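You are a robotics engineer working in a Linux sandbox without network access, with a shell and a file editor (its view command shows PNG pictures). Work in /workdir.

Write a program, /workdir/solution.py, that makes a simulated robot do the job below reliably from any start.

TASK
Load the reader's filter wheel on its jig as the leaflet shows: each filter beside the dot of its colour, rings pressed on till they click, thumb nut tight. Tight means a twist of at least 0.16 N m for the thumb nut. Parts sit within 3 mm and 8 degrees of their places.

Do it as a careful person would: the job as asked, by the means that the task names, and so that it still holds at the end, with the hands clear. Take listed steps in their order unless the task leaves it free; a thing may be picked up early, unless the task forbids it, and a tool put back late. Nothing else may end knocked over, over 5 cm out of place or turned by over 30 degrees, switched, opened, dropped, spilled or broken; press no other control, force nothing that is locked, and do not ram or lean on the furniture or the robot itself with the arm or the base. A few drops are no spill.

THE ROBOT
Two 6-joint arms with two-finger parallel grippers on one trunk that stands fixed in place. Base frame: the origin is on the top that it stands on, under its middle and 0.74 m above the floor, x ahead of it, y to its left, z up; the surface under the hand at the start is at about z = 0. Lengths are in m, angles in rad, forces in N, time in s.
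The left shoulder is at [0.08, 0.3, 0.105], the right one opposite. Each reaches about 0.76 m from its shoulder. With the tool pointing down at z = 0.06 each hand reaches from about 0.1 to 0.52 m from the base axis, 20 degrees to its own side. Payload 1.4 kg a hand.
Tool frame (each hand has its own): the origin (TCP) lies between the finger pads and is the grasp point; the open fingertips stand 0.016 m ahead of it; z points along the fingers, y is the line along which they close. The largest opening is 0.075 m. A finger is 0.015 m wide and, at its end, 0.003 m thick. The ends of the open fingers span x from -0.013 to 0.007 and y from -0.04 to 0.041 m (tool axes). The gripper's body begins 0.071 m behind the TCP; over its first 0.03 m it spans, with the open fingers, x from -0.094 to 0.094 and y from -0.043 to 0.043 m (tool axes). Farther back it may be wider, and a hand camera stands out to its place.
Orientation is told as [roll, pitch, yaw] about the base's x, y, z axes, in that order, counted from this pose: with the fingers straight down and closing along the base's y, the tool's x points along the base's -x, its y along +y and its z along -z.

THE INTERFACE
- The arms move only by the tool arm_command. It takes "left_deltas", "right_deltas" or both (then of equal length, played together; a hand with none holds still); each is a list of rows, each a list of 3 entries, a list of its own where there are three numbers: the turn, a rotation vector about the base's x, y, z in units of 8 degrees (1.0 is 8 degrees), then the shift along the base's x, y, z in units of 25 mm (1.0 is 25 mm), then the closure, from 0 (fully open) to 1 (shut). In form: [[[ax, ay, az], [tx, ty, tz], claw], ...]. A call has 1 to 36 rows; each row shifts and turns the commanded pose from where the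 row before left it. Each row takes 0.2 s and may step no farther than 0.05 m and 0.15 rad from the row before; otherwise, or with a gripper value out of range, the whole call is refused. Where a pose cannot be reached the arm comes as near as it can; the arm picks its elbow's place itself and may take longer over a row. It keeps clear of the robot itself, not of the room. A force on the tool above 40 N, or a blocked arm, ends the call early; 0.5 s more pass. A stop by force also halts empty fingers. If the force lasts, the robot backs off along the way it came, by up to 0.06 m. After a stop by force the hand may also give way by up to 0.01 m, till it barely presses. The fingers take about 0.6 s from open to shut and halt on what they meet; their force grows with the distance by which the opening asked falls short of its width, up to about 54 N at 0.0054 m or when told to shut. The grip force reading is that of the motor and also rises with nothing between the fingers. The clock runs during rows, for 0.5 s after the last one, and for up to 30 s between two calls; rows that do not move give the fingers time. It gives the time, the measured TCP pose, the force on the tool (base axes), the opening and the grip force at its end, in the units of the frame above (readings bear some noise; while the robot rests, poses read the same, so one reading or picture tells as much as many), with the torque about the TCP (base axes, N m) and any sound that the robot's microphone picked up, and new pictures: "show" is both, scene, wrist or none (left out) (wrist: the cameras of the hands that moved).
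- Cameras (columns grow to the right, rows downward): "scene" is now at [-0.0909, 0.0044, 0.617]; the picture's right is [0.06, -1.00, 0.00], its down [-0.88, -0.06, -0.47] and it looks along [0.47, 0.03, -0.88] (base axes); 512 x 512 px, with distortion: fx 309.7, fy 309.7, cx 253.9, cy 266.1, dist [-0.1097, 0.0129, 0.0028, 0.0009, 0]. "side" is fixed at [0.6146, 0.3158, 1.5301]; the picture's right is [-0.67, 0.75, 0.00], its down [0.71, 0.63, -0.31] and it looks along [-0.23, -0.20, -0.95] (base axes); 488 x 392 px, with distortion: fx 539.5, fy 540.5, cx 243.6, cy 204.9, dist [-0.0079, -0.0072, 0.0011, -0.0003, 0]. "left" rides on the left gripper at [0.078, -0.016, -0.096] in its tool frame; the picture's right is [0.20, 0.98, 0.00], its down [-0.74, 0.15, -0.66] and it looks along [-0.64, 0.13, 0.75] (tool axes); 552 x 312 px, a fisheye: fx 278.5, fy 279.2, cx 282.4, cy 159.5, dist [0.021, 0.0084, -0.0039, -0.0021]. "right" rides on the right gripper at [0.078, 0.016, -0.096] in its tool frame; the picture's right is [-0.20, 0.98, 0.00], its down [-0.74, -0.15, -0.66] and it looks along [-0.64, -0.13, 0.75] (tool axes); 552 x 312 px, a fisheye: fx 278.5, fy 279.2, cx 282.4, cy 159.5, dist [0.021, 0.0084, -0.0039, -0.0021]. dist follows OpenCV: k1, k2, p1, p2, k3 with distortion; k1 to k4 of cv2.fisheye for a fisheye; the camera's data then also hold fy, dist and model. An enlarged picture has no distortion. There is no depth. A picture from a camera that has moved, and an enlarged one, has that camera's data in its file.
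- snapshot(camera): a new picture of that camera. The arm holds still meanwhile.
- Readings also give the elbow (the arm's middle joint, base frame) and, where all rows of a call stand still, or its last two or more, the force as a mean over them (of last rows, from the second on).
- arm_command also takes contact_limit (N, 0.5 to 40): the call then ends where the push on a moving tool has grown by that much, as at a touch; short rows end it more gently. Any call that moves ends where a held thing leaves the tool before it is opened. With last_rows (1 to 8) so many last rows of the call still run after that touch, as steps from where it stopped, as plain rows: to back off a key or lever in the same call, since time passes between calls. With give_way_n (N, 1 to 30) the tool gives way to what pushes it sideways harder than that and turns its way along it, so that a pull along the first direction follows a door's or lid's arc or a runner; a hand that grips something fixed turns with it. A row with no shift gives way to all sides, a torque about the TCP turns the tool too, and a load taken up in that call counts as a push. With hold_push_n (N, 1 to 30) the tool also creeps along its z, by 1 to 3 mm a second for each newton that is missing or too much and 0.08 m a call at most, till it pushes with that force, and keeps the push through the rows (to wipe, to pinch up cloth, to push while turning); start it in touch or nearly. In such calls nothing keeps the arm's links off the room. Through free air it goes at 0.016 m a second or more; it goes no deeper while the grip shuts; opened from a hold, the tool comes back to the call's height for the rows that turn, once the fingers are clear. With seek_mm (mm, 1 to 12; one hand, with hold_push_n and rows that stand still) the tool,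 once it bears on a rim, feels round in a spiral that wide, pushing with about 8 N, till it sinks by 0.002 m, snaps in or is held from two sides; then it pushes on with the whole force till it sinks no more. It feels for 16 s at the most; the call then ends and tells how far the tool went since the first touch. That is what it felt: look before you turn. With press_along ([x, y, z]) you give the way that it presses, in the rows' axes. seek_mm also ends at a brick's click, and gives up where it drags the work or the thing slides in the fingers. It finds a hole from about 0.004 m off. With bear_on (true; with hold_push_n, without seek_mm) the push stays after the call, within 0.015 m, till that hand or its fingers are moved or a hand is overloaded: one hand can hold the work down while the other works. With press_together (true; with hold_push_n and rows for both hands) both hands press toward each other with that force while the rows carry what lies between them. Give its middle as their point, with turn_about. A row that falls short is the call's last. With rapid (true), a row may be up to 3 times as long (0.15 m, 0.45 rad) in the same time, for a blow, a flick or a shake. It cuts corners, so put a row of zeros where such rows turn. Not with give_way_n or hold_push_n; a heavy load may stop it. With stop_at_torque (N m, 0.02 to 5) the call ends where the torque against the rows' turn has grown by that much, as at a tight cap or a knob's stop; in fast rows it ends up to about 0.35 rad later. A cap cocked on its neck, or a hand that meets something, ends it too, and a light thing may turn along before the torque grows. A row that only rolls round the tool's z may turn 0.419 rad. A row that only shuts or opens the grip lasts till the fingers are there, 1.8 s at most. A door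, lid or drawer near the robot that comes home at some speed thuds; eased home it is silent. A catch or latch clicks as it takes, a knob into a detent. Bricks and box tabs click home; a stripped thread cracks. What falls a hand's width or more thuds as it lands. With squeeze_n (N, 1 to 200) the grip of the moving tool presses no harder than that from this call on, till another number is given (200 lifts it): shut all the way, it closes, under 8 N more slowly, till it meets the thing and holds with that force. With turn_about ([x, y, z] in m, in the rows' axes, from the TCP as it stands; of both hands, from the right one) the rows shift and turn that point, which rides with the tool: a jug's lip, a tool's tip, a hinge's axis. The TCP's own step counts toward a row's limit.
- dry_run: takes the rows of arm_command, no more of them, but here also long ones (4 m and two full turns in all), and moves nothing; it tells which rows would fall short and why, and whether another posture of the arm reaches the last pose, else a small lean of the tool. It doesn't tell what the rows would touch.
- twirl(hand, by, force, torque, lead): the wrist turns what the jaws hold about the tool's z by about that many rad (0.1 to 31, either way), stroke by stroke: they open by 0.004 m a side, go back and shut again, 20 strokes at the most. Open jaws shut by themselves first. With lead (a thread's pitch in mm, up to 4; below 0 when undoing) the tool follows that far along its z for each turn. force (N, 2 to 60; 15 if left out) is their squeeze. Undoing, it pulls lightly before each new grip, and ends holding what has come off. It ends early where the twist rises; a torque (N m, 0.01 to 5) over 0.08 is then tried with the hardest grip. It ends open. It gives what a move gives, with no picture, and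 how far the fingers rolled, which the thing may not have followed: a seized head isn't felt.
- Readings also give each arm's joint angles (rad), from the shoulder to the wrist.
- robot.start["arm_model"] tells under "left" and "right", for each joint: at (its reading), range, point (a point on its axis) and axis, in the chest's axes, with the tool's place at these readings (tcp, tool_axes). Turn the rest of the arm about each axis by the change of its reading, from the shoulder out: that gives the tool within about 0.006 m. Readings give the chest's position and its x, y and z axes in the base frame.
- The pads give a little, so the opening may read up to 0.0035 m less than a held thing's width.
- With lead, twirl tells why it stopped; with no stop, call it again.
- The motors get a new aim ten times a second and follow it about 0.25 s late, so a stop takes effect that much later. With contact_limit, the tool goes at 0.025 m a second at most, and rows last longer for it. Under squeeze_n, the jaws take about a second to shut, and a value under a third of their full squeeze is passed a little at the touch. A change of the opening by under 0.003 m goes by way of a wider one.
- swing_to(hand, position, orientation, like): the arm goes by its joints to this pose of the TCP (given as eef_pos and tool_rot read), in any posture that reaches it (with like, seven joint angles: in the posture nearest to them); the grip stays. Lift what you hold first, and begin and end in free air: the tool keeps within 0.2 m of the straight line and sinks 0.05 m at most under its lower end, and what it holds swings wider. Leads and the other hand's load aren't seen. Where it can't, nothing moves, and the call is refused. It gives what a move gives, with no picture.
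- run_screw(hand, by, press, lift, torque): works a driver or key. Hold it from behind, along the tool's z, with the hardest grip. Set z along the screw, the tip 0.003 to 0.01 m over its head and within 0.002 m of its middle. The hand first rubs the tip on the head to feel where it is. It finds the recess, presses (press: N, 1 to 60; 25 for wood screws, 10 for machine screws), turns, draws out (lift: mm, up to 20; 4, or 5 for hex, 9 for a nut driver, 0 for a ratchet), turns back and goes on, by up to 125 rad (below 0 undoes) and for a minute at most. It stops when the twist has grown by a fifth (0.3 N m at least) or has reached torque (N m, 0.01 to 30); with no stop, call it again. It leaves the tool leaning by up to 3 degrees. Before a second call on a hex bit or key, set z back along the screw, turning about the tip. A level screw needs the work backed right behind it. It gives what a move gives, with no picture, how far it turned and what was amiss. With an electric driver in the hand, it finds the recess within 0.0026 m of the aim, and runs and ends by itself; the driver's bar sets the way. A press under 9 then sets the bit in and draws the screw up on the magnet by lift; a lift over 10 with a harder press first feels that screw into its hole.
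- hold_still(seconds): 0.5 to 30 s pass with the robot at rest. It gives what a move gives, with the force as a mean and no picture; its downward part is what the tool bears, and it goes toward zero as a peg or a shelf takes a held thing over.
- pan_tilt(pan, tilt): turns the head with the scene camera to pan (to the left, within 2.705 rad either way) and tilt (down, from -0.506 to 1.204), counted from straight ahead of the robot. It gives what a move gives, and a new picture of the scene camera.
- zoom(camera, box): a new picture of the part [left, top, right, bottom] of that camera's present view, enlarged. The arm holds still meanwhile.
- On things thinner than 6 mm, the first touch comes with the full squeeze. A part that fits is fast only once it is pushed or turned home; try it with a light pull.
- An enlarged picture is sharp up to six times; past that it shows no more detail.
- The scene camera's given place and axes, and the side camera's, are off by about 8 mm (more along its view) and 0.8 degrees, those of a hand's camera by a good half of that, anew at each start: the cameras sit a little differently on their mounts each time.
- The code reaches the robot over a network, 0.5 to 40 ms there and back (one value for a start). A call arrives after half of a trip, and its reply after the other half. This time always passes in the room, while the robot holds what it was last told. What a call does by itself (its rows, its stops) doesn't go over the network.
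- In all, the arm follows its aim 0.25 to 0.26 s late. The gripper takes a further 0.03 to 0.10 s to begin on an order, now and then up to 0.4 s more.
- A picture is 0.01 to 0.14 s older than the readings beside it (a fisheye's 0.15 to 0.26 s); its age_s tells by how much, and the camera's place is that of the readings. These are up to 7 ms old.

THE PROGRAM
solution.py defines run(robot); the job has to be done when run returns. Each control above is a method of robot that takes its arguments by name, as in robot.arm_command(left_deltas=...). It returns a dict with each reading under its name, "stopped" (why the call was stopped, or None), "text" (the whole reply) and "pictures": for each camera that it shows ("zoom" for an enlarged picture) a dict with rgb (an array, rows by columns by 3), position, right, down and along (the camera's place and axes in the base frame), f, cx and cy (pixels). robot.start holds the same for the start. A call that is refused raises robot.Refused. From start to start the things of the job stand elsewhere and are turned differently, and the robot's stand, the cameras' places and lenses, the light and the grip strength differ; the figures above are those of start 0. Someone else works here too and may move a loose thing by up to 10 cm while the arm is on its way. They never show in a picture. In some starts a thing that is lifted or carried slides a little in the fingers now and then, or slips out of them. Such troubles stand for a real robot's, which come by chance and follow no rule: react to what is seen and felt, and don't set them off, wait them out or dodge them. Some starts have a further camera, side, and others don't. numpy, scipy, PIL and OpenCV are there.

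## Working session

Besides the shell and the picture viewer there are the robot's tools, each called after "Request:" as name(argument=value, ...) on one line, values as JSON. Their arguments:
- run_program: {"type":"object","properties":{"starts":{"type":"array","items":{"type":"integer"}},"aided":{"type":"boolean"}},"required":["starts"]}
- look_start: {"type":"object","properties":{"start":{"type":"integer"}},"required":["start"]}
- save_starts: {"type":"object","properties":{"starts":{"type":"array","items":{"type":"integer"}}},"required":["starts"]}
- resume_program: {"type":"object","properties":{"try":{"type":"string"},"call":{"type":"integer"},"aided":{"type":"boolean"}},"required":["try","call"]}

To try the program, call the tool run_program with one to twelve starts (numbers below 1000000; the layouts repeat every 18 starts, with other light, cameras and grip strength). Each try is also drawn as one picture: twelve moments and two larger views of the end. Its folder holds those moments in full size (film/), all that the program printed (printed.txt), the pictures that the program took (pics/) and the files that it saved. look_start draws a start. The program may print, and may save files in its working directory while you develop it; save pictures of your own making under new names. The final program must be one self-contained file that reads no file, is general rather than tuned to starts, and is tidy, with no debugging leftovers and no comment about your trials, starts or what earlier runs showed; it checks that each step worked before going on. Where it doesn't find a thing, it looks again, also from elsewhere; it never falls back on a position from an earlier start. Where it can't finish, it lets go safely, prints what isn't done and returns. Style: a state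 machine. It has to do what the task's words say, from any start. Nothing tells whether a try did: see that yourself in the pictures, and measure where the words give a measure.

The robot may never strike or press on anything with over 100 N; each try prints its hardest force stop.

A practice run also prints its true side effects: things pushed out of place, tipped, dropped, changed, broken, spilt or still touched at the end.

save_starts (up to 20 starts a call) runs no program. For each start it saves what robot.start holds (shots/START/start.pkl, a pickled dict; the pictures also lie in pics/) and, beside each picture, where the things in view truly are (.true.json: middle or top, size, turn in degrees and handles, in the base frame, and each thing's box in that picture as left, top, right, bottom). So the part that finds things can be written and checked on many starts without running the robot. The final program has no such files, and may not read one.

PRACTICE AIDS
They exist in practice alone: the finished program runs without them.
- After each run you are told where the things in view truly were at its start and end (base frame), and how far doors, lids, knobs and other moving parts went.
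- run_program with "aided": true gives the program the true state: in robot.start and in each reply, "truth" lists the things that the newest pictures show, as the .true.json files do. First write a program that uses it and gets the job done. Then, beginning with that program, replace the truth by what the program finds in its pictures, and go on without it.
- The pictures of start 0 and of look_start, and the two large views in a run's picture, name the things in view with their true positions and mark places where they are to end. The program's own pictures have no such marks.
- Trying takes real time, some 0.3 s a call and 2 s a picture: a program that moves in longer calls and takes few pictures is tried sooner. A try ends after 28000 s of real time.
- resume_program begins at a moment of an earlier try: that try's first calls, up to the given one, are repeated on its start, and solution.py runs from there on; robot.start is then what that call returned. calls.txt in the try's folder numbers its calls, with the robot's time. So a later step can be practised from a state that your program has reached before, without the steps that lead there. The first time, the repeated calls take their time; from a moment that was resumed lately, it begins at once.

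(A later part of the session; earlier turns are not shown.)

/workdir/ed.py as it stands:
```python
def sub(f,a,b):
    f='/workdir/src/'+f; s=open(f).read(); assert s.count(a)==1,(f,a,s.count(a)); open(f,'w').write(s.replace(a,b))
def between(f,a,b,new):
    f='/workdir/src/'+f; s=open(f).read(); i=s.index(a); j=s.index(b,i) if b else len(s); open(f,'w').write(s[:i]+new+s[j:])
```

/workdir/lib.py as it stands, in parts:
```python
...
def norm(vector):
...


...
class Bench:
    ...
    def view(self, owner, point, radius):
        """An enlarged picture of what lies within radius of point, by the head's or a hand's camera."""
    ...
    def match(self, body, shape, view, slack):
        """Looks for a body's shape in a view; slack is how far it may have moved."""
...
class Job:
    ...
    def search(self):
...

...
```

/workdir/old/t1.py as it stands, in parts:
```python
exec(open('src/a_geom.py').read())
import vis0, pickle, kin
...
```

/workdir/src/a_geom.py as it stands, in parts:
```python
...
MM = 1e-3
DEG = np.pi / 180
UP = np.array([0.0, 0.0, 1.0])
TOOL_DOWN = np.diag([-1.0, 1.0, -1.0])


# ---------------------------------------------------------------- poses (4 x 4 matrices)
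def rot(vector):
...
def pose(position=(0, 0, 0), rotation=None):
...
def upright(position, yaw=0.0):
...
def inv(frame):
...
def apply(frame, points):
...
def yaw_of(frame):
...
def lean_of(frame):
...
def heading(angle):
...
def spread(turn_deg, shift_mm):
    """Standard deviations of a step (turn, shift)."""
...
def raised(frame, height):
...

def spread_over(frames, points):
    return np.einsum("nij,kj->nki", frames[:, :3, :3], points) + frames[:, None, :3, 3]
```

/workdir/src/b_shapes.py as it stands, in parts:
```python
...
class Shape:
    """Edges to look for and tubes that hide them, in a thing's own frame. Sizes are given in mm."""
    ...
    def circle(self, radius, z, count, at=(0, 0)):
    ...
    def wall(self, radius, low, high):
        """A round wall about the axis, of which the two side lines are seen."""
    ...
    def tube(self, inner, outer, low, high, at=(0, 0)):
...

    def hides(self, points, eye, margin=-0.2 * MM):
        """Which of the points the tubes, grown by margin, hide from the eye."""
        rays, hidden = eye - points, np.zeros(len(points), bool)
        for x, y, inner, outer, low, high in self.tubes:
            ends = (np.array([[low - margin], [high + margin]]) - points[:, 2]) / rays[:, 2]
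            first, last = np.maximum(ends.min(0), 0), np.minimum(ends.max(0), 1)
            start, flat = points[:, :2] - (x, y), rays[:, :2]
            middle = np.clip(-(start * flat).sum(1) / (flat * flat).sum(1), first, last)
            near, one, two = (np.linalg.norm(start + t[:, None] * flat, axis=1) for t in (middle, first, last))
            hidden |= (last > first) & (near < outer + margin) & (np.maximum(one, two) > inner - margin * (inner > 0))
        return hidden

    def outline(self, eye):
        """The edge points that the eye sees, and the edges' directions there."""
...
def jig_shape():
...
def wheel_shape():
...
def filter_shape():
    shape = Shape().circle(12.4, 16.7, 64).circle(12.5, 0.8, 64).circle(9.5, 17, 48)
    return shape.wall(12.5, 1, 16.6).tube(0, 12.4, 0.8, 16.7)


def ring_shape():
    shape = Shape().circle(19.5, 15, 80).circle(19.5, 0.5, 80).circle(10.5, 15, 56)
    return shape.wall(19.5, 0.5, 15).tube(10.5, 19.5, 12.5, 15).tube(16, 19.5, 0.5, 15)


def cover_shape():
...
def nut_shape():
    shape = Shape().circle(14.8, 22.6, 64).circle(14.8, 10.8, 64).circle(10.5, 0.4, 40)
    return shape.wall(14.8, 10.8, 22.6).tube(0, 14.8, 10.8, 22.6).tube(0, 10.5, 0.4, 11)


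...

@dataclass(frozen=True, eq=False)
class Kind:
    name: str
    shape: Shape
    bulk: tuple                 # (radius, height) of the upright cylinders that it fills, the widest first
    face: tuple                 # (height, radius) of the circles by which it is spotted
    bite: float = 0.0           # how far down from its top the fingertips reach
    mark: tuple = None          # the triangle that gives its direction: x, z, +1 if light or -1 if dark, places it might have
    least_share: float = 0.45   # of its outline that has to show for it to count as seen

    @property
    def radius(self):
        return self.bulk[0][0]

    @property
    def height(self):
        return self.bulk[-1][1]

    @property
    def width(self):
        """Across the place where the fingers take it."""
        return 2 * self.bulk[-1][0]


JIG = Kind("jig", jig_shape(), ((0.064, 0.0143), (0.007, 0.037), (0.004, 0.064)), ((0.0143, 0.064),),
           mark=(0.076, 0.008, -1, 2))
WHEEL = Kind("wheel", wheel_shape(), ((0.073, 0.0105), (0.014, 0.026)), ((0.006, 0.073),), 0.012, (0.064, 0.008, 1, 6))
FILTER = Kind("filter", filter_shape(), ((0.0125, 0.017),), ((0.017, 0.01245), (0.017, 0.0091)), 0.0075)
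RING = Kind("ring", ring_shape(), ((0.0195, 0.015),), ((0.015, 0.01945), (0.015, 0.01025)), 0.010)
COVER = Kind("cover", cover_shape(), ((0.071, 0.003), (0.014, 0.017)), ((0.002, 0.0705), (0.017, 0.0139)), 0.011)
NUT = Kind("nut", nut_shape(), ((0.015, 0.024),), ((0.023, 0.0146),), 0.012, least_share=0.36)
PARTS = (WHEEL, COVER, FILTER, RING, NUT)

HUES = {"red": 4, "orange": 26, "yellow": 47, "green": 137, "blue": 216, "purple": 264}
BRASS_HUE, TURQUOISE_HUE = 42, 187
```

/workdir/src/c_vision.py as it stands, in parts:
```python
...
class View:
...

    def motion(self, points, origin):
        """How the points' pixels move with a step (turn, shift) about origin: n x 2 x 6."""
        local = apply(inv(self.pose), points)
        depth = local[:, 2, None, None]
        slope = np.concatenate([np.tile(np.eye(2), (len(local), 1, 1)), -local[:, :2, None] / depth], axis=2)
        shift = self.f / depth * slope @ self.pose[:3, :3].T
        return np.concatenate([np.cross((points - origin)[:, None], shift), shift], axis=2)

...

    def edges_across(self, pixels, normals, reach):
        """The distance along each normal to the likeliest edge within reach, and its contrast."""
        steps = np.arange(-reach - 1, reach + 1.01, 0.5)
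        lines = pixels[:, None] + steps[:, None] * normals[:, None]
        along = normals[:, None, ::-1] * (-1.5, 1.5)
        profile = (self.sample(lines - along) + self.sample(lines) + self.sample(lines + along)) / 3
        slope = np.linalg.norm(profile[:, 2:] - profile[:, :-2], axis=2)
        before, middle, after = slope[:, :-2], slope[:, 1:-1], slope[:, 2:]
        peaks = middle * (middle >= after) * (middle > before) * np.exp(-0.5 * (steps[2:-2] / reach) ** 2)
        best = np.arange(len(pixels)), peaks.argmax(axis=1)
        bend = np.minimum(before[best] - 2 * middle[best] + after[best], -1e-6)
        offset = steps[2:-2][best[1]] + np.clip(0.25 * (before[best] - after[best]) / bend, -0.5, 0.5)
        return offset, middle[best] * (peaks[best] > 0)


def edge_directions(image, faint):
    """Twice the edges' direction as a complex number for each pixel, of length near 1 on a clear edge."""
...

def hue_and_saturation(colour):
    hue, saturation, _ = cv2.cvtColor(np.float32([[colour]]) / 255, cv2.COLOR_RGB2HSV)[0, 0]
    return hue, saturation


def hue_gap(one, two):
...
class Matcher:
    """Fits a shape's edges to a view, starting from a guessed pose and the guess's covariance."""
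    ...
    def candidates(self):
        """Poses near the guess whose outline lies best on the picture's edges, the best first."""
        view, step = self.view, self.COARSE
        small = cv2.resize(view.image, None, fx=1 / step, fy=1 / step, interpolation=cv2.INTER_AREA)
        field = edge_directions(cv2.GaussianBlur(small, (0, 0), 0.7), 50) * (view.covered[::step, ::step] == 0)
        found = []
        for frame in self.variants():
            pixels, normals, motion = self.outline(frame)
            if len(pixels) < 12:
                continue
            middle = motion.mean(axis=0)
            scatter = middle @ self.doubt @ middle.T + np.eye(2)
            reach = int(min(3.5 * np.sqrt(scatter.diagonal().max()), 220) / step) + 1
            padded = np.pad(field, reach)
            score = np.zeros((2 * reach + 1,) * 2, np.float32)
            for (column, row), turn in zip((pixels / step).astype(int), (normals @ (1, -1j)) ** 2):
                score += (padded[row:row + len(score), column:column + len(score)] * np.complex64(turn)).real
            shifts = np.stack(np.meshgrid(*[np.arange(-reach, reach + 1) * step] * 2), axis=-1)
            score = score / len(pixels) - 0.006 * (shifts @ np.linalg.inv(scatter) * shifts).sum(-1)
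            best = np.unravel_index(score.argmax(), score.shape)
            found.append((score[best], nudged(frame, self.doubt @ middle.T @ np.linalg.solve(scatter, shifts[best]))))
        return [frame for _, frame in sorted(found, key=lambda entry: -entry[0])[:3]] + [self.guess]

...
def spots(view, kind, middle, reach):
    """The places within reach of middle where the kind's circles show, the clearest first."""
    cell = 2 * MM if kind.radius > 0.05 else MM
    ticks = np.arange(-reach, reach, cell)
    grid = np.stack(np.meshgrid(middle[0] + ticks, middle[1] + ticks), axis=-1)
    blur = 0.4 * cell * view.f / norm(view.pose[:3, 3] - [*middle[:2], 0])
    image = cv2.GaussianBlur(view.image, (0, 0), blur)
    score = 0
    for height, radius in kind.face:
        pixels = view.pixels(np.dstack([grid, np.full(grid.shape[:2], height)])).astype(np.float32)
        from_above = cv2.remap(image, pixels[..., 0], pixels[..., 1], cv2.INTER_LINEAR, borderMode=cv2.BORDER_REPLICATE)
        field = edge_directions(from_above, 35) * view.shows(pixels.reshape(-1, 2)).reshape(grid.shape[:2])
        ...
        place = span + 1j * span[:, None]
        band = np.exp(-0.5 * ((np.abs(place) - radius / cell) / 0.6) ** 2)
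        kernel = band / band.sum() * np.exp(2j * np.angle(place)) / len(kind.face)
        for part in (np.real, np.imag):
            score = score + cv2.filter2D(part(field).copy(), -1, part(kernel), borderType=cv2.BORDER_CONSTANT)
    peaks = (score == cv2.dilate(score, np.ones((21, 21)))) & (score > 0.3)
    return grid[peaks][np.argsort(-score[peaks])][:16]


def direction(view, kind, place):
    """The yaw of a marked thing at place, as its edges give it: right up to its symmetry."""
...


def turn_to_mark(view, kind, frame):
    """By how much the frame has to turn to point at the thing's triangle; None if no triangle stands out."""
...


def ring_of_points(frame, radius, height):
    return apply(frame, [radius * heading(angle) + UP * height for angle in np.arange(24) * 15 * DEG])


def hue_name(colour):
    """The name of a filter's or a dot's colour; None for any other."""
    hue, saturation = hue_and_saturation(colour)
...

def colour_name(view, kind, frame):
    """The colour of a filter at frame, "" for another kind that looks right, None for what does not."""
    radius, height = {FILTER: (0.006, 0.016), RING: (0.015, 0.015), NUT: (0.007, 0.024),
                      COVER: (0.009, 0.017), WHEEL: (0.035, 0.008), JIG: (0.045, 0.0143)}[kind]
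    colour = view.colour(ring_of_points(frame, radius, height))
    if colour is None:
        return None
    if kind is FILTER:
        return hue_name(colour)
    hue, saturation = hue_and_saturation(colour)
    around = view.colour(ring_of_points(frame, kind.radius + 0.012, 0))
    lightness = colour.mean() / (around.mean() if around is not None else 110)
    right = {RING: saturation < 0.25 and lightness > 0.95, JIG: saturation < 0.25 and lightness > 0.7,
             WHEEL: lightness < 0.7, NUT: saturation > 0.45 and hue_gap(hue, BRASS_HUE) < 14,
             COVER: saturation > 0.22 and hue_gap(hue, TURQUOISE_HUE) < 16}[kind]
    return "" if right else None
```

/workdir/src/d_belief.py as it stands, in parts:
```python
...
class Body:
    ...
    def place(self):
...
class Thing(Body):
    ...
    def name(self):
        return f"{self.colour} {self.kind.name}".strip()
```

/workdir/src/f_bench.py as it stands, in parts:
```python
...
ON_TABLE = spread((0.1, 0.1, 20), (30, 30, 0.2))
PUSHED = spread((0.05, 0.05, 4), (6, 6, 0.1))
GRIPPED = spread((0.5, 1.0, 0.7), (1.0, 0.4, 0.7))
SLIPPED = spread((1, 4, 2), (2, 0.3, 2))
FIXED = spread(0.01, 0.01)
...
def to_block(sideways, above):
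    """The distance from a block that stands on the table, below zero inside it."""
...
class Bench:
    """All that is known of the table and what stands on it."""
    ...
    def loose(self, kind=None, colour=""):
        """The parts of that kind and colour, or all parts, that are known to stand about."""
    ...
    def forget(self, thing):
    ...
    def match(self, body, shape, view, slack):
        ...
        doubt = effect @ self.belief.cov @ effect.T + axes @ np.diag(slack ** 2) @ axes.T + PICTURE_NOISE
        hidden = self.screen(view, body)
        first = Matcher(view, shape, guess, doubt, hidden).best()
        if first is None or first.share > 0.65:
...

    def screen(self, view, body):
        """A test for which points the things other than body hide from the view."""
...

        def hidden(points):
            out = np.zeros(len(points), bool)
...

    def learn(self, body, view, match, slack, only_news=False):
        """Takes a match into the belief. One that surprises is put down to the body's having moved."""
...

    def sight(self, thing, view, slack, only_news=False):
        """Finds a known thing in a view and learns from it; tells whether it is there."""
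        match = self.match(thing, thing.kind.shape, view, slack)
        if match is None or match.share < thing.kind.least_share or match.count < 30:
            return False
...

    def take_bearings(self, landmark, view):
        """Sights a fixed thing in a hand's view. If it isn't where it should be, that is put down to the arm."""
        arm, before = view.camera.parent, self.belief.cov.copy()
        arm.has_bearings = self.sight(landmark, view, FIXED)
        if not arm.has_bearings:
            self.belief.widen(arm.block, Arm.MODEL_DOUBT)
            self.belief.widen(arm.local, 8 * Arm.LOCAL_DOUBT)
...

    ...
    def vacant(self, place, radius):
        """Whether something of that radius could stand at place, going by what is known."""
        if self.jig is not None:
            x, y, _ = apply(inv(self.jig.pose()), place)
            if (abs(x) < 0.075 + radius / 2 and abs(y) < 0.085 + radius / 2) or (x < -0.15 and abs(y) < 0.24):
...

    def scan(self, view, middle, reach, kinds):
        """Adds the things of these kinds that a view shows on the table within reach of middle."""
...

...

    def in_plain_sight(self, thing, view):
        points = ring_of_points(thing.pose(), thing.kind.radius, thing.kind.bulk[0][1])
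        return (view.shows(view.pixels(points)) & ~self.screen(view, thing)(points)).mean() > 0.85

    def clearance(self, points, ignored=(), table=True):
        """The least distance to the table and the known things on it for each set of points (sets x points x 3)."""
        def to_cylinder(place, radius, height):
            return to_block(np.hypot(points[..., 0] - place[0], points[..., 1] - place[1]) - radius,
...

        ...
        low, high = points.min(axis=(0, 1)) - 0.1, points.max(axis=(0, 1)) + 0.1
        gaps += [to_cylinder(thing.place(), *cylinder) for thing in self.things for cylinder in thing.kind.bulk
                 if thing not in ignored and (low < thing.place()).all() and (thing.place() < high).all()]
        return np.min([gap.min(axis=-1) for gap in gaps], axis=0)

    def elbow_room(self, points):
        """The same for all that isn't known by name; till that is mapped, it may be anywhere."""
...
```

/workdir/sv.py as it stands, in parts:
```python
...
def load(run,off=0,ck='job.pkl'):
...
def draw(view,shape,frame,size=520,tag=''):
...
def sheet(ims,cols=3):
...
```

View /workdir/tmp/a.png

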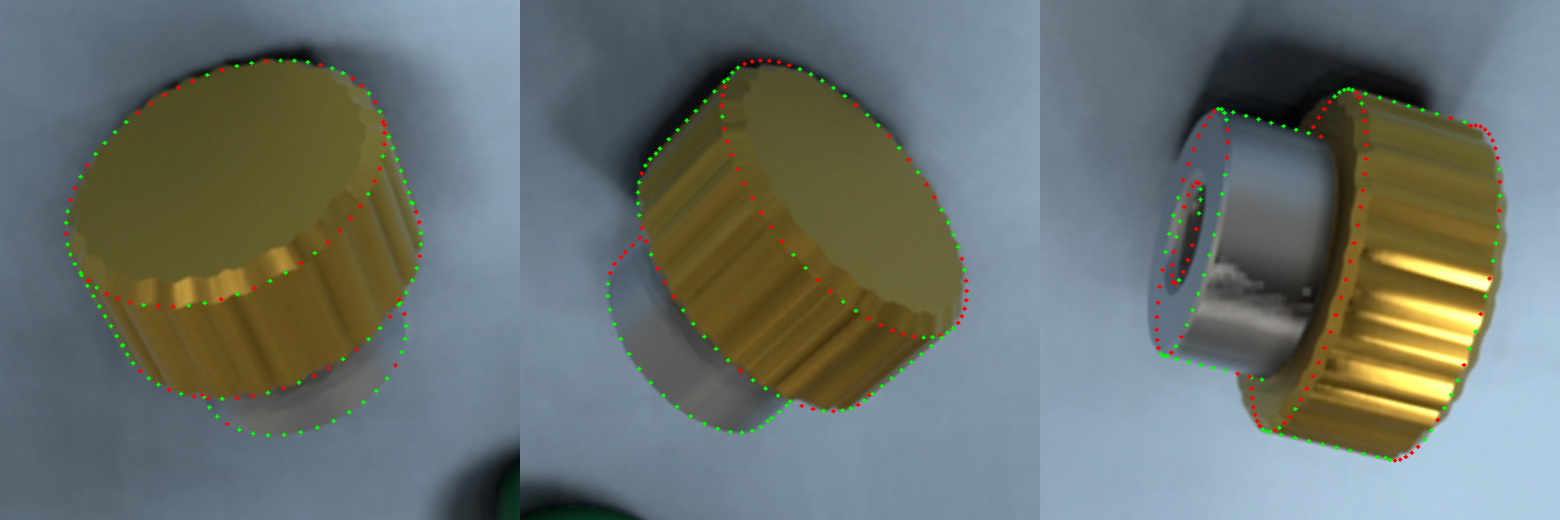

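```bash
cd /workdir && cat > sl.py <<'E'
import sys,re,numpy as np
for run in sys.argv[1:]:
    for l in open(run+'/log.txt'):
        m=re.match(r'=== \[(\d+)\] (\w+) ?(.*)',l)
        if m: st=m[2]; kind=next((k for k in('wheel','filter','ring','cover','nut') if k in m[3]),None); continue
        m=re.search(r'\[(\d+)\] match (\w+) share (\S+) n (\d+) at .* d \[(.*?)\] \[(.*?)\]',l)
        if m and st in('GRIP','ALIGN','INSERT','SET_DOWN') and m[2]==kind:
            r,t=(np.array(x.split(),float) for x in (m[5],m[6]))
            if np.hypot(*r[:2])>3.5 or np.linalg.norm(t)>3.5: print(run[-11:],m[1],st,kind,m[3],r.round(1),t.round(1))
E
python3 sl.py runs/037_start* runs/032_start* runs/030_start* runs/026_start* | head -50; python3 - <<'E'
import json,glob
for s in (0,8,11):
    seen=set()
    for f in glob.glob(f'/workdir/shots/{s}/**/*.true.json',recursive=True):
        d=json.load(open(f)); 
        for t in (d if isinstance(d,list) else d.get('things',d)):
            n=t['name']
            if n not in seen and not any(k in n for k in('filter','ring','tube')): seen.add(n); print(s,n,t.get('middle',t.get('top')),t.get('size'))
E
grep -h "match nut" runs/037_start{9,13,14}/log.txt | awk '{print $5}' | sort -n | awk '{a[NR]=$1} END{print a[1],a[2],a[3],a[4],a[5],a[int(NR/4)],a[int(NR/2)],a[NR]}'
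```

```text
037_start11 248 ALIGN ring 0.80 [-3.6  2.1  0.2] [-0.6 -1.1  0.9]
037_start11 362 ALIGN nut 0.58 [-5.2  3.   0.1] [-0.8 -1.5  1.1]
037_start11 362 ALIGN nut 0.58 [-5.2  3.   0. ] [-0.9 -1.6  1.2]
037_start12 187 ALIGN filter 0.87 [ 4.3  9.2 -0.9] [-2.6  1.6 -0.5]
/037_start9 172 ALIGN filter 0.76 [-6.3  5.9  0.8] [-2.5 -1.7 -1.1]
/037_start9 174 ALIGN filter 0.80 [ 0.   0.2 -0.1] [ 3.4  3.1 -0.7]
/032_start4 171 INSERT filter 0.88 [-6.7  6.1  0.9] [ 0.8  1.  -2.7]
030_start10 378 ALIGN nut 0.58 [-4.4  3.2 -0.2] [-1.1 -1.6  2.1]
030_start17 240 INSERT filter 0.87 [5.1 4.5 0.1] [-1.4  1.8 -1.2]
/030_start3 258 ALIGN filter 0.89 [-5.6 -0.4 -1.1] [-0.2 -1.8 -0.7]
/026_start0 336 SET_DOWN cover 0.09 [ 2.3 -9.9  0.1] [1.4 0.2 1.7]
/026_start0 336 SET_DOWN cover 0.10 [ 0.8 -5.2  0. ] [-0.  -1.7  0.8]
0 dust cover None [0.142, 0.142, 0.017]
0 thumb nut None [0.03, 0.03, 0.024]
8 dust cover None [0.142, 0.142, 0.017]
8 thumb nut None [0.03, 0.03, 0.024]
8 wheel leaflet None [0.42, 0.193, 0.265]
11 dust cover None [0.142, 0.142, 0.017]
11 thumb nut None [0.03, 0.03, 0.024]
11 rotor leaflet None [0.42, 0.193, 0.265]
0.50 0.51 0.53 0.54 0.54 0.84 0.92 0.99
```

```bash
cd /workdir && cp -r src old/src037 && cat > e1.py <<'E'
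from ed import *
# ---- shapes
sub('b_shapes.py','''    def hides(self, points, eye, margin=-0.2 * MM):''','''    def round_part(self):
        """The same shape with only those edges that look alike however it is turned about its axis."""
        shape, keep = Shape(), np.abs((self.points * self.tangents).sum(axis=1)) < 1e-9
        shape.points, shape.tangents, shape.walls = self.points[keep], self.tangents[keep], self.walls
        shape.tubes = [tube for tube in self.tubes if not tube[:2].any()]
        return shape

    def hides(self, points, eye, margin=-0.2 * MM):''')
sub('b_shapes.py','''.circle(9.5, 17, 48)
''','''.circle(9.5, 17, 48).circle(9.5, 0.5, 48)
''')
sub('b_shapes.py','''.circle(10.5, 15, 56)
    return shape.wall(19.5, 0.5, 15).tube(10.5, 19.5, 12.5, 15).tube(16, 19.5, 0.5, 15)''','''.circle(10.5, 15, 56)
    shape.circle(10.5, 12.6, 40).circle(16.35, 1.4, 64).circle(17.5, 0, 48)
    return shape.wall(19.5, 0.5, 15).tube(10.5, 19.5, 12.6, 15).tube(16.35, 19.5, 1.4, 15).tube(17.5, 19.5, 0.3, 15)''')
sub('b_shapes.py','''.circle(10.5, 0.4, 40)
    return shape.wall(14.8, 10.8, 22.6).tube''','''.circle(10.5, 0.4, 40).circle(4.2, 0.3, 20)
    return shape.wall(14.8, 10.8, 22.6).wall(10.5, 0.4, 10.4).tube''')
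between('b_shapes.py','@dataclass(frozen=True, eq=False)\nclass Kind','PARTS = (','''@dataclass(frozen=True, eq=False)
class Kind:
    name: str
    shape: Shape
    bulk: tuple                 # (radius, height) of the upright cylinders that it fills, the widest first
    face: tuple                 # (height, radius) of the circles by which it is spotted
    bite: float = 0.0           # how far down from its top the fingertips reach
    waist: float = 0.0          # the height of the middle of the wall that the fingers take
    most_lean: float = np.pi    # beyond this it looks the same again, or can't be stood up
    mark: tuple = None          # the triangle that gives its direction: x, z, +1 if light or -1 if dark, places it might have
    least_share: float = 0.45   # of its outline that has to show for it to count as seen

    @property
    def radius(self):
        return self.bulk[0][0]

    @property
    def height(self):
        return self.bulk[-1][1]

    @property
    def width(self):
        """Across the place where the fingers take it."""
        return 2 * self.bulk[-1][0]

    def about(self, point, rotation):
        """Its pose with its waist at the point."""
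        return pose(point - rotation[:, 2] * self.waist, rotation)

    def resting(self, point, rotation):
        """Its pose on the table with its waist above the point."""
        frame = self.about(point, rotation)
        return raised(frame, -self.lowest(frame)) if lean_of(frame) > 0 else pose(point * (1, 1, 0), rotation)

    def lowest(self, frame):
        return apply(frame, self.shape.points)[:, 2].min()


JIG = Kind("jig", jig_shape(), ((0.064, 0.0143), (0.007, 0.037), (0.004, 0.064)), ((0.0143, 0.064),),
           mark=(0.076, 0.008, -1, 2))
WHEEL = Kind("wheel", wheel_shape(), ((0.073, 0.0105), (0.014, 0.026)), ((0.006, 0.073),), 0.012, 0.019, 45 * DEG,
             mark=(0.064, 0.008, 1, 6))
FILTER = Kind("filter", filter_shape(), ((0.0125, 0.017),), ((0.017, 0.01245), (0.017, 0.0091)), 0.0075, 0.00875, 90 * DEG)
RING = Kind("ring", ring_shape(), ((0.0195, 0.015),), ((0.015, 0.01945), (0.015, 0.01025)), 0.010, 0.008)
COVER = Kind("cover", cover_shape(), ((0.071, 0.003), (0.014, 0.017)), ((0.002, 0.0705), (0.017, 0.0139)), 0.011, 0.0115, 45 * DEG)
NUT = Kind("nut", nut_shape(), ((0.015, 0.024),), ((0.023, 0.0146),), 0.012, 0.0167, least_share=0.36)
''')
# ---- vision
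sub('c_vision.py','''    def motion(self, points, origin):''','''    def ray(self, pixel):
        way = self.pose[:3, :3] @ np.r_[(pixel - self.centre) / self.f, 1]
        return way / norm(way)

    def motion(self, points, origin):''')
sub('c_vision.py','''    def edges_across(self''','''    def coarse_edges(self, step):
        """The directions of the edges that aren't covered, in the picture made smaller by step."""
        image, covered = (cv2.resize(layer, None, fx=1 / step, fy=1 / step, interpolation=cv2.INTER_AREA)
                          for layer in (self.image, self.covered))
        return edge_directions(cv2.GaussianBlur(image, (0, 0), 0.7), 50) * (covered == 0)

    def edges_across(self''')
sub('c_vision.py','''        view, step = self.view, self.COARSE
        small = cv2.resize(view.image, None, fx=1 / step, fy=1 / step, interpolation=cv2.INTER_AREA)
        field = edge_directions(cv2.GaussianBlur(small, (0, 0), 0.7), 50) * (view.covered[::step, ::step] == 0)
        found = []
''','''        field, step, found = self.view.coarse_edges(self.COARSE), self.COARSE, []
''')
sub('c_vision.py','''            for (column, row), turn in zip((pixels / step).astype(int), (normals @ (1, -1j)) ** 2):''','''            for (column, row), turn in zip((pixels // step).astype(int), (normals @ (1, -1j)) ** 2):''')
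sub('c_vision.py','''def hue_and_saturation(colour):''','''def agreement(field, kernel):
    """For each pixel, how well the edge directions round it agree with those of the kernel."""
    return sum(cv2.filter2D(part(field).copy(), -1, part(kernel).copy(), borderType=cv2.BORDER_CONSTANT)
               for part in (np.real, np.imag))


def hue_and_saturation(colour):''')
sub('c_vision.py','''        kernel = band / band.sum() * np.exp(2j * np.angle(place)) / len(kind.face)
        for part in (np.real, np.imag):
            score = score + cv2.filter2D(part(field).copy(), -1, part(kernel), borderType=cv2.BORDER_CONSTANT)
''','''        score = score + agreement(field, band / band.sum() * np.exp(2j * np.angle(place))) / len(kind.face)
''')
between('c_vision.py','def direction(view','def turn_to_mark','''def tumbled_spots(view, kind, middle, reach):
    """The lines of sight within reach of middle where the kind may lie tipped any way, each with its likeliest turns."""
    large, scale = kind.radius > 0.05, view.f / norm(view.pose[:3, 3] - middle)
    step, pace = max(scale * (2.5 if large else 1.2) * MM, 1), (9 if large else 22.5) * DEG
    rotations = [rot(lean * heading(angle)) for lean in np.arange(0, kind.most_lean + pace / 2, pace)
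                 for angle in np.linspace(0, 2 * np.pi, max(round(2 * np.pi * np.sin(lean) / pace), 1), endpoint=False)]
    field, matcher, scores = view.coarse_edges(step), Matcher(view, kind.shape.round_part(), None, None), []
    for rotation in rotations:
        pixels, normals, _ = matcher.outline(kind.about(middle, rotation), clipped=False)
        offsets = np.round((pixels - view.pixels(middle)) / step).astype(int)
        half = np.abs(offsets).max()
        kernel = np.zeros((2 * half + 1,) * 2, complex)
        np.add.at(kernel, tuple(offsets.T[::-1] + half), (normals @ (1, 1j)) ** 2 / len(pixels))
        scores.append(agreement(field, kernel))
    best, size = np.max(scores, axis=0), int(kind.radius * scale / step) | 1
    rows, columns = np.nonzero((best == cv2.dilate(best, np.ones((size, size)))) & (best > 0.25))
    found = []
    for row, column in sorted(zip(rows, columns), key=lambda peak: -best[peak]):
        pixel = (np.array([column, row]) + 0.5) * step - 0.5
        if norm(pixel - view.pixels(middle)) < reach * scale:
            near = [score[max(row - 3, 0):row + 4, max(column - 3, 0):column + 4].max() for score in scores]
            found.append((view.ray(pixel), [rotations[index] for index in np.argsort(near)[::-1][:4]]))
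    return found[:24]


def fit_anew(view, kind, frame, doubt):
    """Fits a kind near frame to the view; a marked one is turned to its mark first. None if that fails."""
    def edginess(turn):
        pixels, normals, _ = Matcher(view, kind.shape, None, None).outline(frame @ upright((0, 0, 0), turn))
        return np.minimum(view.edges_across(pixels, normals, 2)[1], 10).mean() if len(pixels) else 0

    if kind.mark:
        frame = frame @ upright((0, 0, 0), max(np.arange(0, 360 / kind.mark[3], 2) * DEG, key=edginess))
        match = Matcher(view, kind.shape, frame, doubt).best()
        turn = None if match is None else turn_to_mark(view, kind, match.pose)
        if turn is None:
            return None
        frame = frame @ upright((0, 0, 0), turn)
    return Matcher(view, kind.shape, frame, doubt).best()


''')
between('c_vision.py','def colour_name(',None,'''def colour_name(view, kind, frame):
    """The colour of a filter at frame, "" for another kind that looks right, None for what does not."""
    radius, height = {FILTER: (0.006, 0.016), RING: (0.015, 0.015), NUT: (0.007, 0.024),
                      COVER: (0.009, 0.017), WHEEL: (0.035, 0.008), JIG: (0.045, 0.0143)}[kind]
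    flat = lean_of(frame) < UPRIGHT
    if not flat and kind.radius < 0.05:
        radius, height = kind.radius - 1.5 * MM, kind.waist
    colour = view.colour(ring_of_points(frame, radius, height))
    if colour is None:
        return None
    if kind is FILTER:
        return hue_name(colour)
    hue, saturation = hue_and_saturation(colour)
    around = view.colour(ring_of_points(pose(frame[:3, 3]), kind.radius + 0.012, 0))
    lightness = colour.mean() / (around.mean() if around is not None else 110)
    right = {RING: saturation < 0.25 and lightness > (0.95 if flat and frame[2, 3] < 0.005 else 0.4),
             JIG: saturation < 0.25 and lightness > 0.7, WHEEL: lightness < 0.7,
             NUT: saturation > 0.45 and hue_gap(hue, BRASS_HUE) < 14,
             COVER: saturation > 0.22 and hue_gap(hue, TURQUOISE_HUE) < 16}[kind]
    return "" if right else None
''')
sub('a_geom.py','''TOOL_DOWN = np.diag([-1.0, 1.0, -1.0])
''','''TOOL_DOWN = np.diag([-1.0, 1.0, -1.0])
UPRIGHT = 7 * DEG               # a part that leans by more counts as tumbled
''')
E
python3 e1.py && grep -n "direction(" src/*.py
```

```text
src/f_bench.py:230:                    frame = upright(frame[:3, 3], direction(view, kind, frame[:3, 3]))
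```

```bash
cd /workdir && cat > e2.py <<'E'
from ed import *
between('b_shapes.py','    def about(self, point','JIG = Kind','''    def rims(self, frame):
        """Points on the rims of its bulk."""
        return np.vstack([ring_of_points(frame, radius, z) for radius, height in self.bulk for z in (0, height)])

    def about(self, point, rotation):
        """Its pose with its waist at the point."""
        return pose(point - rotation[:3, 2] * self.waist, rotation[:3, :3])

    def resting(self, point, rotation):
        """Its pose on the table with its waist above the point."""
        frame = self.about(point, rotation)
        return raised(frame, -self.rims(frame)[:, 2].min())

    def hold(self, frame):
        """The point below its waist to which the fingertips reach."""
        lean = lean_of(frame)
        depth = (self.waist + self.bite - self.height) * abs(np.cos(lean)) + 5 * MM * np.sin(lean)
        return apply(frame, UP * self.waist) - UP * depth


''')
sub('c_vision.py','''def ring_of_points(frame, radius, height):
    return apply(frame, [radius * heading(angle) + UP * height for angle in np.arange(24) * 15 * DEG])


''','')
sub('a_geom.py','''def spread_over(frames''','''def ring_of_points(frame, radius, height):
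    angles = np.arange(24) * 15 * DEG
    return apply(frame, np.c_[radius * np.cos(angles), radius * np.sin(angles), np.full(24, height)])


def spread_over(frames''')
sub('d_belief.py','''        return f"{self.colour} {self.kind.name}".strip()''','''        return f"{self.colour} {self.kind.name}".strip()

    @property
    def astray(self):
        """Whether it is anything but flat on the table."""
        return lean_of(self.pose()) > 2 * DEG or self.place()[2] > 2 * MM

    def waist(self):
        return apply(self.pose(), UP * self.kind.waist)''')
# ---- bench
sub('f_bench.py','''GRIPPED = spread''','''ROLLED = spread(6, 4)
SEATED = spread((3, 3, 4), 2)
GRIPPED = spread''')
sub('f_bench.py','''        hidden = self.screen(view, body)
''','''        hidden = self.screen(view, guess[:3, 3], body)
''')
between('f_bench.py','    def screen(self','        def hidden(points)','''    def screen(self, view, place, body=None):
        """A test for which points near place the things other than body hide from the view."""
        eye = view.pose[:3, 3]
        others = [(thing.kind.shape, inv(thing.pose())) for thing in self.things
                  if thing is not body and norm(thing.place() - place) < 0.22]

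''')
sub('f_bench.py','~self.screen(view, thing)(points)','~self.screen(view, thing.place(), thing)(points)')
sub('f_bench.py','''    def sight(self, thing, view, slack, only_news=False):
        """Finds a known thing in a view and learns from it; tells whether it is there."""
        match = self.match(thing, thing.kind.shape, view, slack)
        if match is None or match.share < thing.kind.least_share or match.count < 30:''','''    def sight(self, thing, view, slack, only_news=False, strict=False):
        """Finds a known thing in a view and learns from it; tells whether it is there."""
        match = self.match(thing, thing.kind.shape, view, slack)
        if match is None or match.share < (thing.kind.sure_share if strict else thing.kind.least_share) or match.count < 30:''')
sub('b_shapes.py','''    least_share: float = 0.45   # of its outline that has to show for it to count as seen
''','''    least_share: float = 0.45   # of its outline that has to show for it to count as seen
    sure_share: float = 0.63    # and for there to be no doubt how it lies
''')
sub('b_shapes.py','least_share=0.36)','least_share=0.36, sure_share=0.48)')
sub('f_bench.py','''        arm, before = view.camera.parent, self.belief.cov.copy()
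''','''        arm, before = view.camera.parent, self.belief.cov.copy()
        if arm is self.head:
            return self.sight(landmark, view, FIXED)
''')
between('f_bench.py','    def scan(self','    def in_plain_sight','''    def add(self, kind, colour, view, match, on_table):
        frame = upright(match.pose[:3, 3] * (1, 1, 0), yaw_of(match.pose)) if on_table else match.pose
        self.things.append(Thing(self.belief, kind, colour, frame, ON_TABLE if on_table else 1.5 * ROLLED))
        self.learn(self.things[-1], view, match, FIXED)

    def scan(self, view, middle, reach, kinds):
        """Adds the things of these kinds that a view shows upright on the table within reach of middle."""
        found, doubt = [], np.diag(spread((0.5, 0.5, 2), (3, 3, 2)) ** 2)
        for kind in kinds:
            for spot in spots(view, kind, middle, reach):
                frame = upright([*spot, 0])
                if not self.vacant(frame[:3, 3], kind.radius) or colour_name(view, kind, frame) is None:
                    continue
                match = fit_anew(view, kind, frame, doubt)
                if match is None or match.share < 0.62 or match.count < 30:
                    continue
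                # Upside down, a ring has much the same outline.
                other = kind is RING and fit_anew(view, kind, kind.resting(frame[:3, 3], rot((np.pi, 0, 0))), doubt)
                if not other or other.share < match.share:
                    found.append((match, kind, colour_name(view, kind, match.pose)))
        for match, kind, colour in sorted(found, key=lambda entry: -entry[0].share):
            if colour is not None and self.vacant(match.pose[:3, 3], kind.radius):
                self.add(kind, colour, view, match, True)

    def comb(self, view, middle, reach, kind, colours):
        """Adds the part of this kind and one of these colours that a view shows best, however and on whatever it lies."""
        eye, found = view.pose[:3, 3], []
        for ray, rotations in tumbled_spots(view, kind, middle, reach):
            doubt = np.diag(spread(7, 2) ** 2)
            doubt[3:, 3:] += np.outer(ray, ray) * (kind.radius / 4) ** 2
            for rotation in rotations:
                frame = self.settle(kind, rotation, eye, ray)
                if frame is None or colour_name(view, kind, frame) not in colours or self.taken(kind, frame, eye):
                    break
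                match = fit_anew(view, kind, frame, doubt, self.screen(view, frame[:3, 3]))
                if match is not None and match.share > kind.sure_share and match.count > 50:
                    found.append(match)
        for match in sorted(found, key=lambda match: -match.share):
            colour = colour_name(view, kind, match.pose)
            if colour in colours and not self.taken(kind, match.pose, eye):
                if kind is FILTER and lean_of(match.pose) > kind.most_lean:
                    turn = match.pose @ pose(rotation=rot((np.pi, 0, 0)))
                    match.pose = kind.about(apply(match.pose, UP * kind.waist), turn)
                self.add(kind, colour, view, match, lean_of(match.pose) < UPRIGHT and match.pose[2, 3] < 4 * MM)
                return

    def settle(self, kind, rotation, eye, ray):
        """The pose in which a part, turned so and with its waist on the line of sight, rests on what is known."""
        if ray[2] > -0.2:
            return None
        places = eye + np.outer((np.arange(0, 0.08, MM) - eye[2]) / ray[2], ray)
        free = self.clearance(places[:, None] + kind.rims(kind.about(np.zeros(3), rotation))) > -MM
        return kind.about(places[free.argmax()], rotation) if free.any() else None

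    def taken(self, kind, frame, eye):
        """Whether what shows at frame is the leaflet, the clutter or a part that is known already."""
        waist = apply(frame, UP * kind.waist)
        ray = (waist - eye) / norm(waist - eye)
        x, y, _ = apply(inv(self.jig.pose()), waist)
        return ((x < -0.15 and abs(y) < 0.24) or self.elbow_room(waist[None]) < 0
                or any(norm(np.cross(thing.waist() - eye, ray)) < 6 * MM for thing in self.things if thing.kind is kind))

    def find_again(self, thing, view):
        """Sights a loose part. If it isn't there it is forgotten, but one that may have rolled is looked for nearby."""
        astray, waist = thing.astray, thing.waist()
        if not self.sight(thing, view, ROLLED if astray else PUSHED, strict=astray):
            self.forget(thing)
            if astray:
                self.comb(view, waist, 0.06, thing.kind, [thing.colour])

    def refresh(self, view, middle, reach):
        """Brings what is known of the loose parts within reach of middle up to date."""
        for thing in self.loose():
            if norm((thing.place() - middle)[:2]) < reach + thing.kind.radius and self.in_plain_sight(thing, view):
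                self.find_again(thing, view)
        self.scan(view, middle, reach + 0.03, PARTS)

''')
between('f_bench.py','        def to_cylinder(place','        if self.jig is not None:\n            x, y, z = np.move','''        def to_cylinder(local, radius, height):
            return to_block(np.hypot(local[..., 0], local[..., 1]) - radius, np.abs(local[..., 2] - height / 2) - height / 2)

        gaps = [to_cylinder(points, 0.06, 0.7), points[..., 2] + (0 if table else 1)]
        for arm in self.arms:
            local = points - arm.chain.foot
            gaps.append(to_block((np.abs(local[..., :2]) - (0.035, 0.1)).max(axis=-1), local[..., 2] - 0.005))
            if arm not in ignored:
                gaps.append(to_cylinder(local, 0.07, 0.3))
''')
between('f_bench.py','        gaps += [to_cylinder(thing.place()','        return np.min([gap','''        for thing in self.things:
            if thing not in ignored and (low < thing.place()).all() and (thing.place() < high).all():
                local = apply(inv(thing.pose()), points)
                gaps += [to_cylinder(local, *cylinder) for cylinder in thing.kind.bulk]
''')
sub('c_vision.py','def fit_anew(view, kind, frame, doubt):','def fit_anew(view, kind, frame, doubt, hidden=None):')
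between('c_vision.py','''    if kind.mark:
        frame = frame @ upright((0, 0, 0), max(''','def turn_to_mark','''    if not kind.mark:
        return Matcher(view, kind.shape, frame, doubt, hidden).best()
    if doubt[0, 0] > (2 * DEG) ** 2:
        match = Matcher(view, kind.shape.round_part(), frame, doubt, hidden).best()
        frame, doubt = frame if match is None else match.pose, np.diag(spread(2, 3) ** 2)
    frame = frame @ upright((0, 0, 0), max(np.arange(0, 360 / kind.mark[3], 2) * DEG, key=edginess))
    match = Matcher(view, kind.shape, frame, doubt, hidden).best()
    turn = None if match is None else turn_to_mark(view, kind, match.pose)
    return None if turn is None else Matcher(view, kind.shape, frame @ upright((0, 0, 0), turn), doubt, hidden).best()


''')
E
python3 e2.py && python3 build.py && cat > t1.py <<'E'
from sv import *
import time,sys
hooks.log=lambda *a:None
def test(job,view,n,middle,kind,colours,reach=.12,rep=1,keep=()):
    b=job.bench; v=view(n); out=[]; saved=list(b.things)
    b.things=[t for t in b.things if t.kind is JIG or t.parent is not None or t.kind in keep]
    for _ in range(rep):
        k=len(b.things); t0=time.time(); got=[]
        _add=Bench.add
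        def add(s,kind,colour,view,match,on): got.append(match); _add(s,kind,colour,view,match,on)
        Bench.add=add; v.pose=v.camera.pose(); b.comb(v,np.array(middle),reach,kind,colours); Bench.add=_add
        if not got: print(n,kind.name,'none %.1fs'%(time.time()-t0)); break
        t=b.things[-1]; m=got[0]; f=t.pose()
        print(n,t.name,'share %.2f n %d'%(m.share,m.count),t.waist()*1e3,'lean %.0f az %.0f'%(lean_of(f)/DEG,np.arctan2(f[1,2],f[0,2])/DEG),'%.1fs'%(time.time()-t0))
        out.append(draw(v,kind.shape,m.pose,260,'%d %.2f'%(n,m.share)))
    b.things=saved; return out
if __name__=='__main__':
    ims=[]; C=list(HUES)
    job,view=load('035_6',211)
    ims+=test(job,view,213,(.26,-.12,.01),RING,[''],rep=5)
    ims+=test(job,view,214,(.18,.02,.01),NUT,[''],rep=2)
    ims+=test(job,view,214,(.18,.02,.01),FILTER,C,rep=3)
    ims+=test(job,view,215,(.4,.05,.02),FILTER,['yellow'],rep=2)
    ims+=test(job,view,215,(.4,.05,.02),RING,[''],rep=2)
    ims+=test(job,view,215,(.4,.05,.02),NUT,[''],rep=2)
    for n in (232,234,236): ims+=test(job,view,n,(.152,-.005,.015),NUT,[''],.03)
    for n in (220,222,224): ims+=test(job,view,n,(.418,.069,.032),FILTER,['yellow'],.03)
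    ims+=test(job,view,238,(.181,-.117,.008),RING,[''],.03)
    sheet(ims,6)
E
python3 t1.py
```

```text
213 ring share 0.89 n 285 [ 248.34 -119.65    7.23] lean 180 az 15 5.2s
213 ring share 0.89 n 273 [ 344.8  -141.26    8.15] lean 180 az 86 4.0s
213 ring share 0.84 n 269 [ 183.38 -119.26    6.75] lean 180 az -6 3.8s
213 ring share 0.69 n 132 [309.15 -26.78  21.85] lean 123 az -180 3.6s
213 ring none 2.4s
214 nut none 0.5s
214 green filter share 0.85 n 140 [205.67  33.13   8.75] lean 0 az 14 1.4s
214 filter none 0.5s
215 yellow filter share 0.96 n 158 [419.36  68.55  34.27] lean 8 az 121 1.8s
215 filter none 0.8s
215 ring share 0.77 n 145 [416.42 -62.11  29.28] lean 85 az -90 8.9s
215 ring share 0.72 n 175 [502.49 117.81  26.4 ] lean 44 az 3 7.6s
215 nut share 0.59 n 65 [411.65  66.49  43.22] lean 41 az -167 1.0s
215 nut none 0.7s
232 nut share 0.54 n 56 [149.43  -8.44  16.5 ] lean 42 az 168 0.7s
234 nut none 0.3s
236 nut none 0.2s
220 yellow filter share 0.84 n 129 [419.09  67.48  33.13] lean 6 az 130 1.1s
222 yellow filter share 0.93 n 151 [419.5   69.41  33.69] lean 8 az 126 1.1s
224 yellow filter share 0.90 n 147 [420.63  71.4   33.67] lean 8 az 126 2.3s
238 ring share 0.88 n 268 [ 183.39 -118.63    7.89] lean 180 az 25 1.7s
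```

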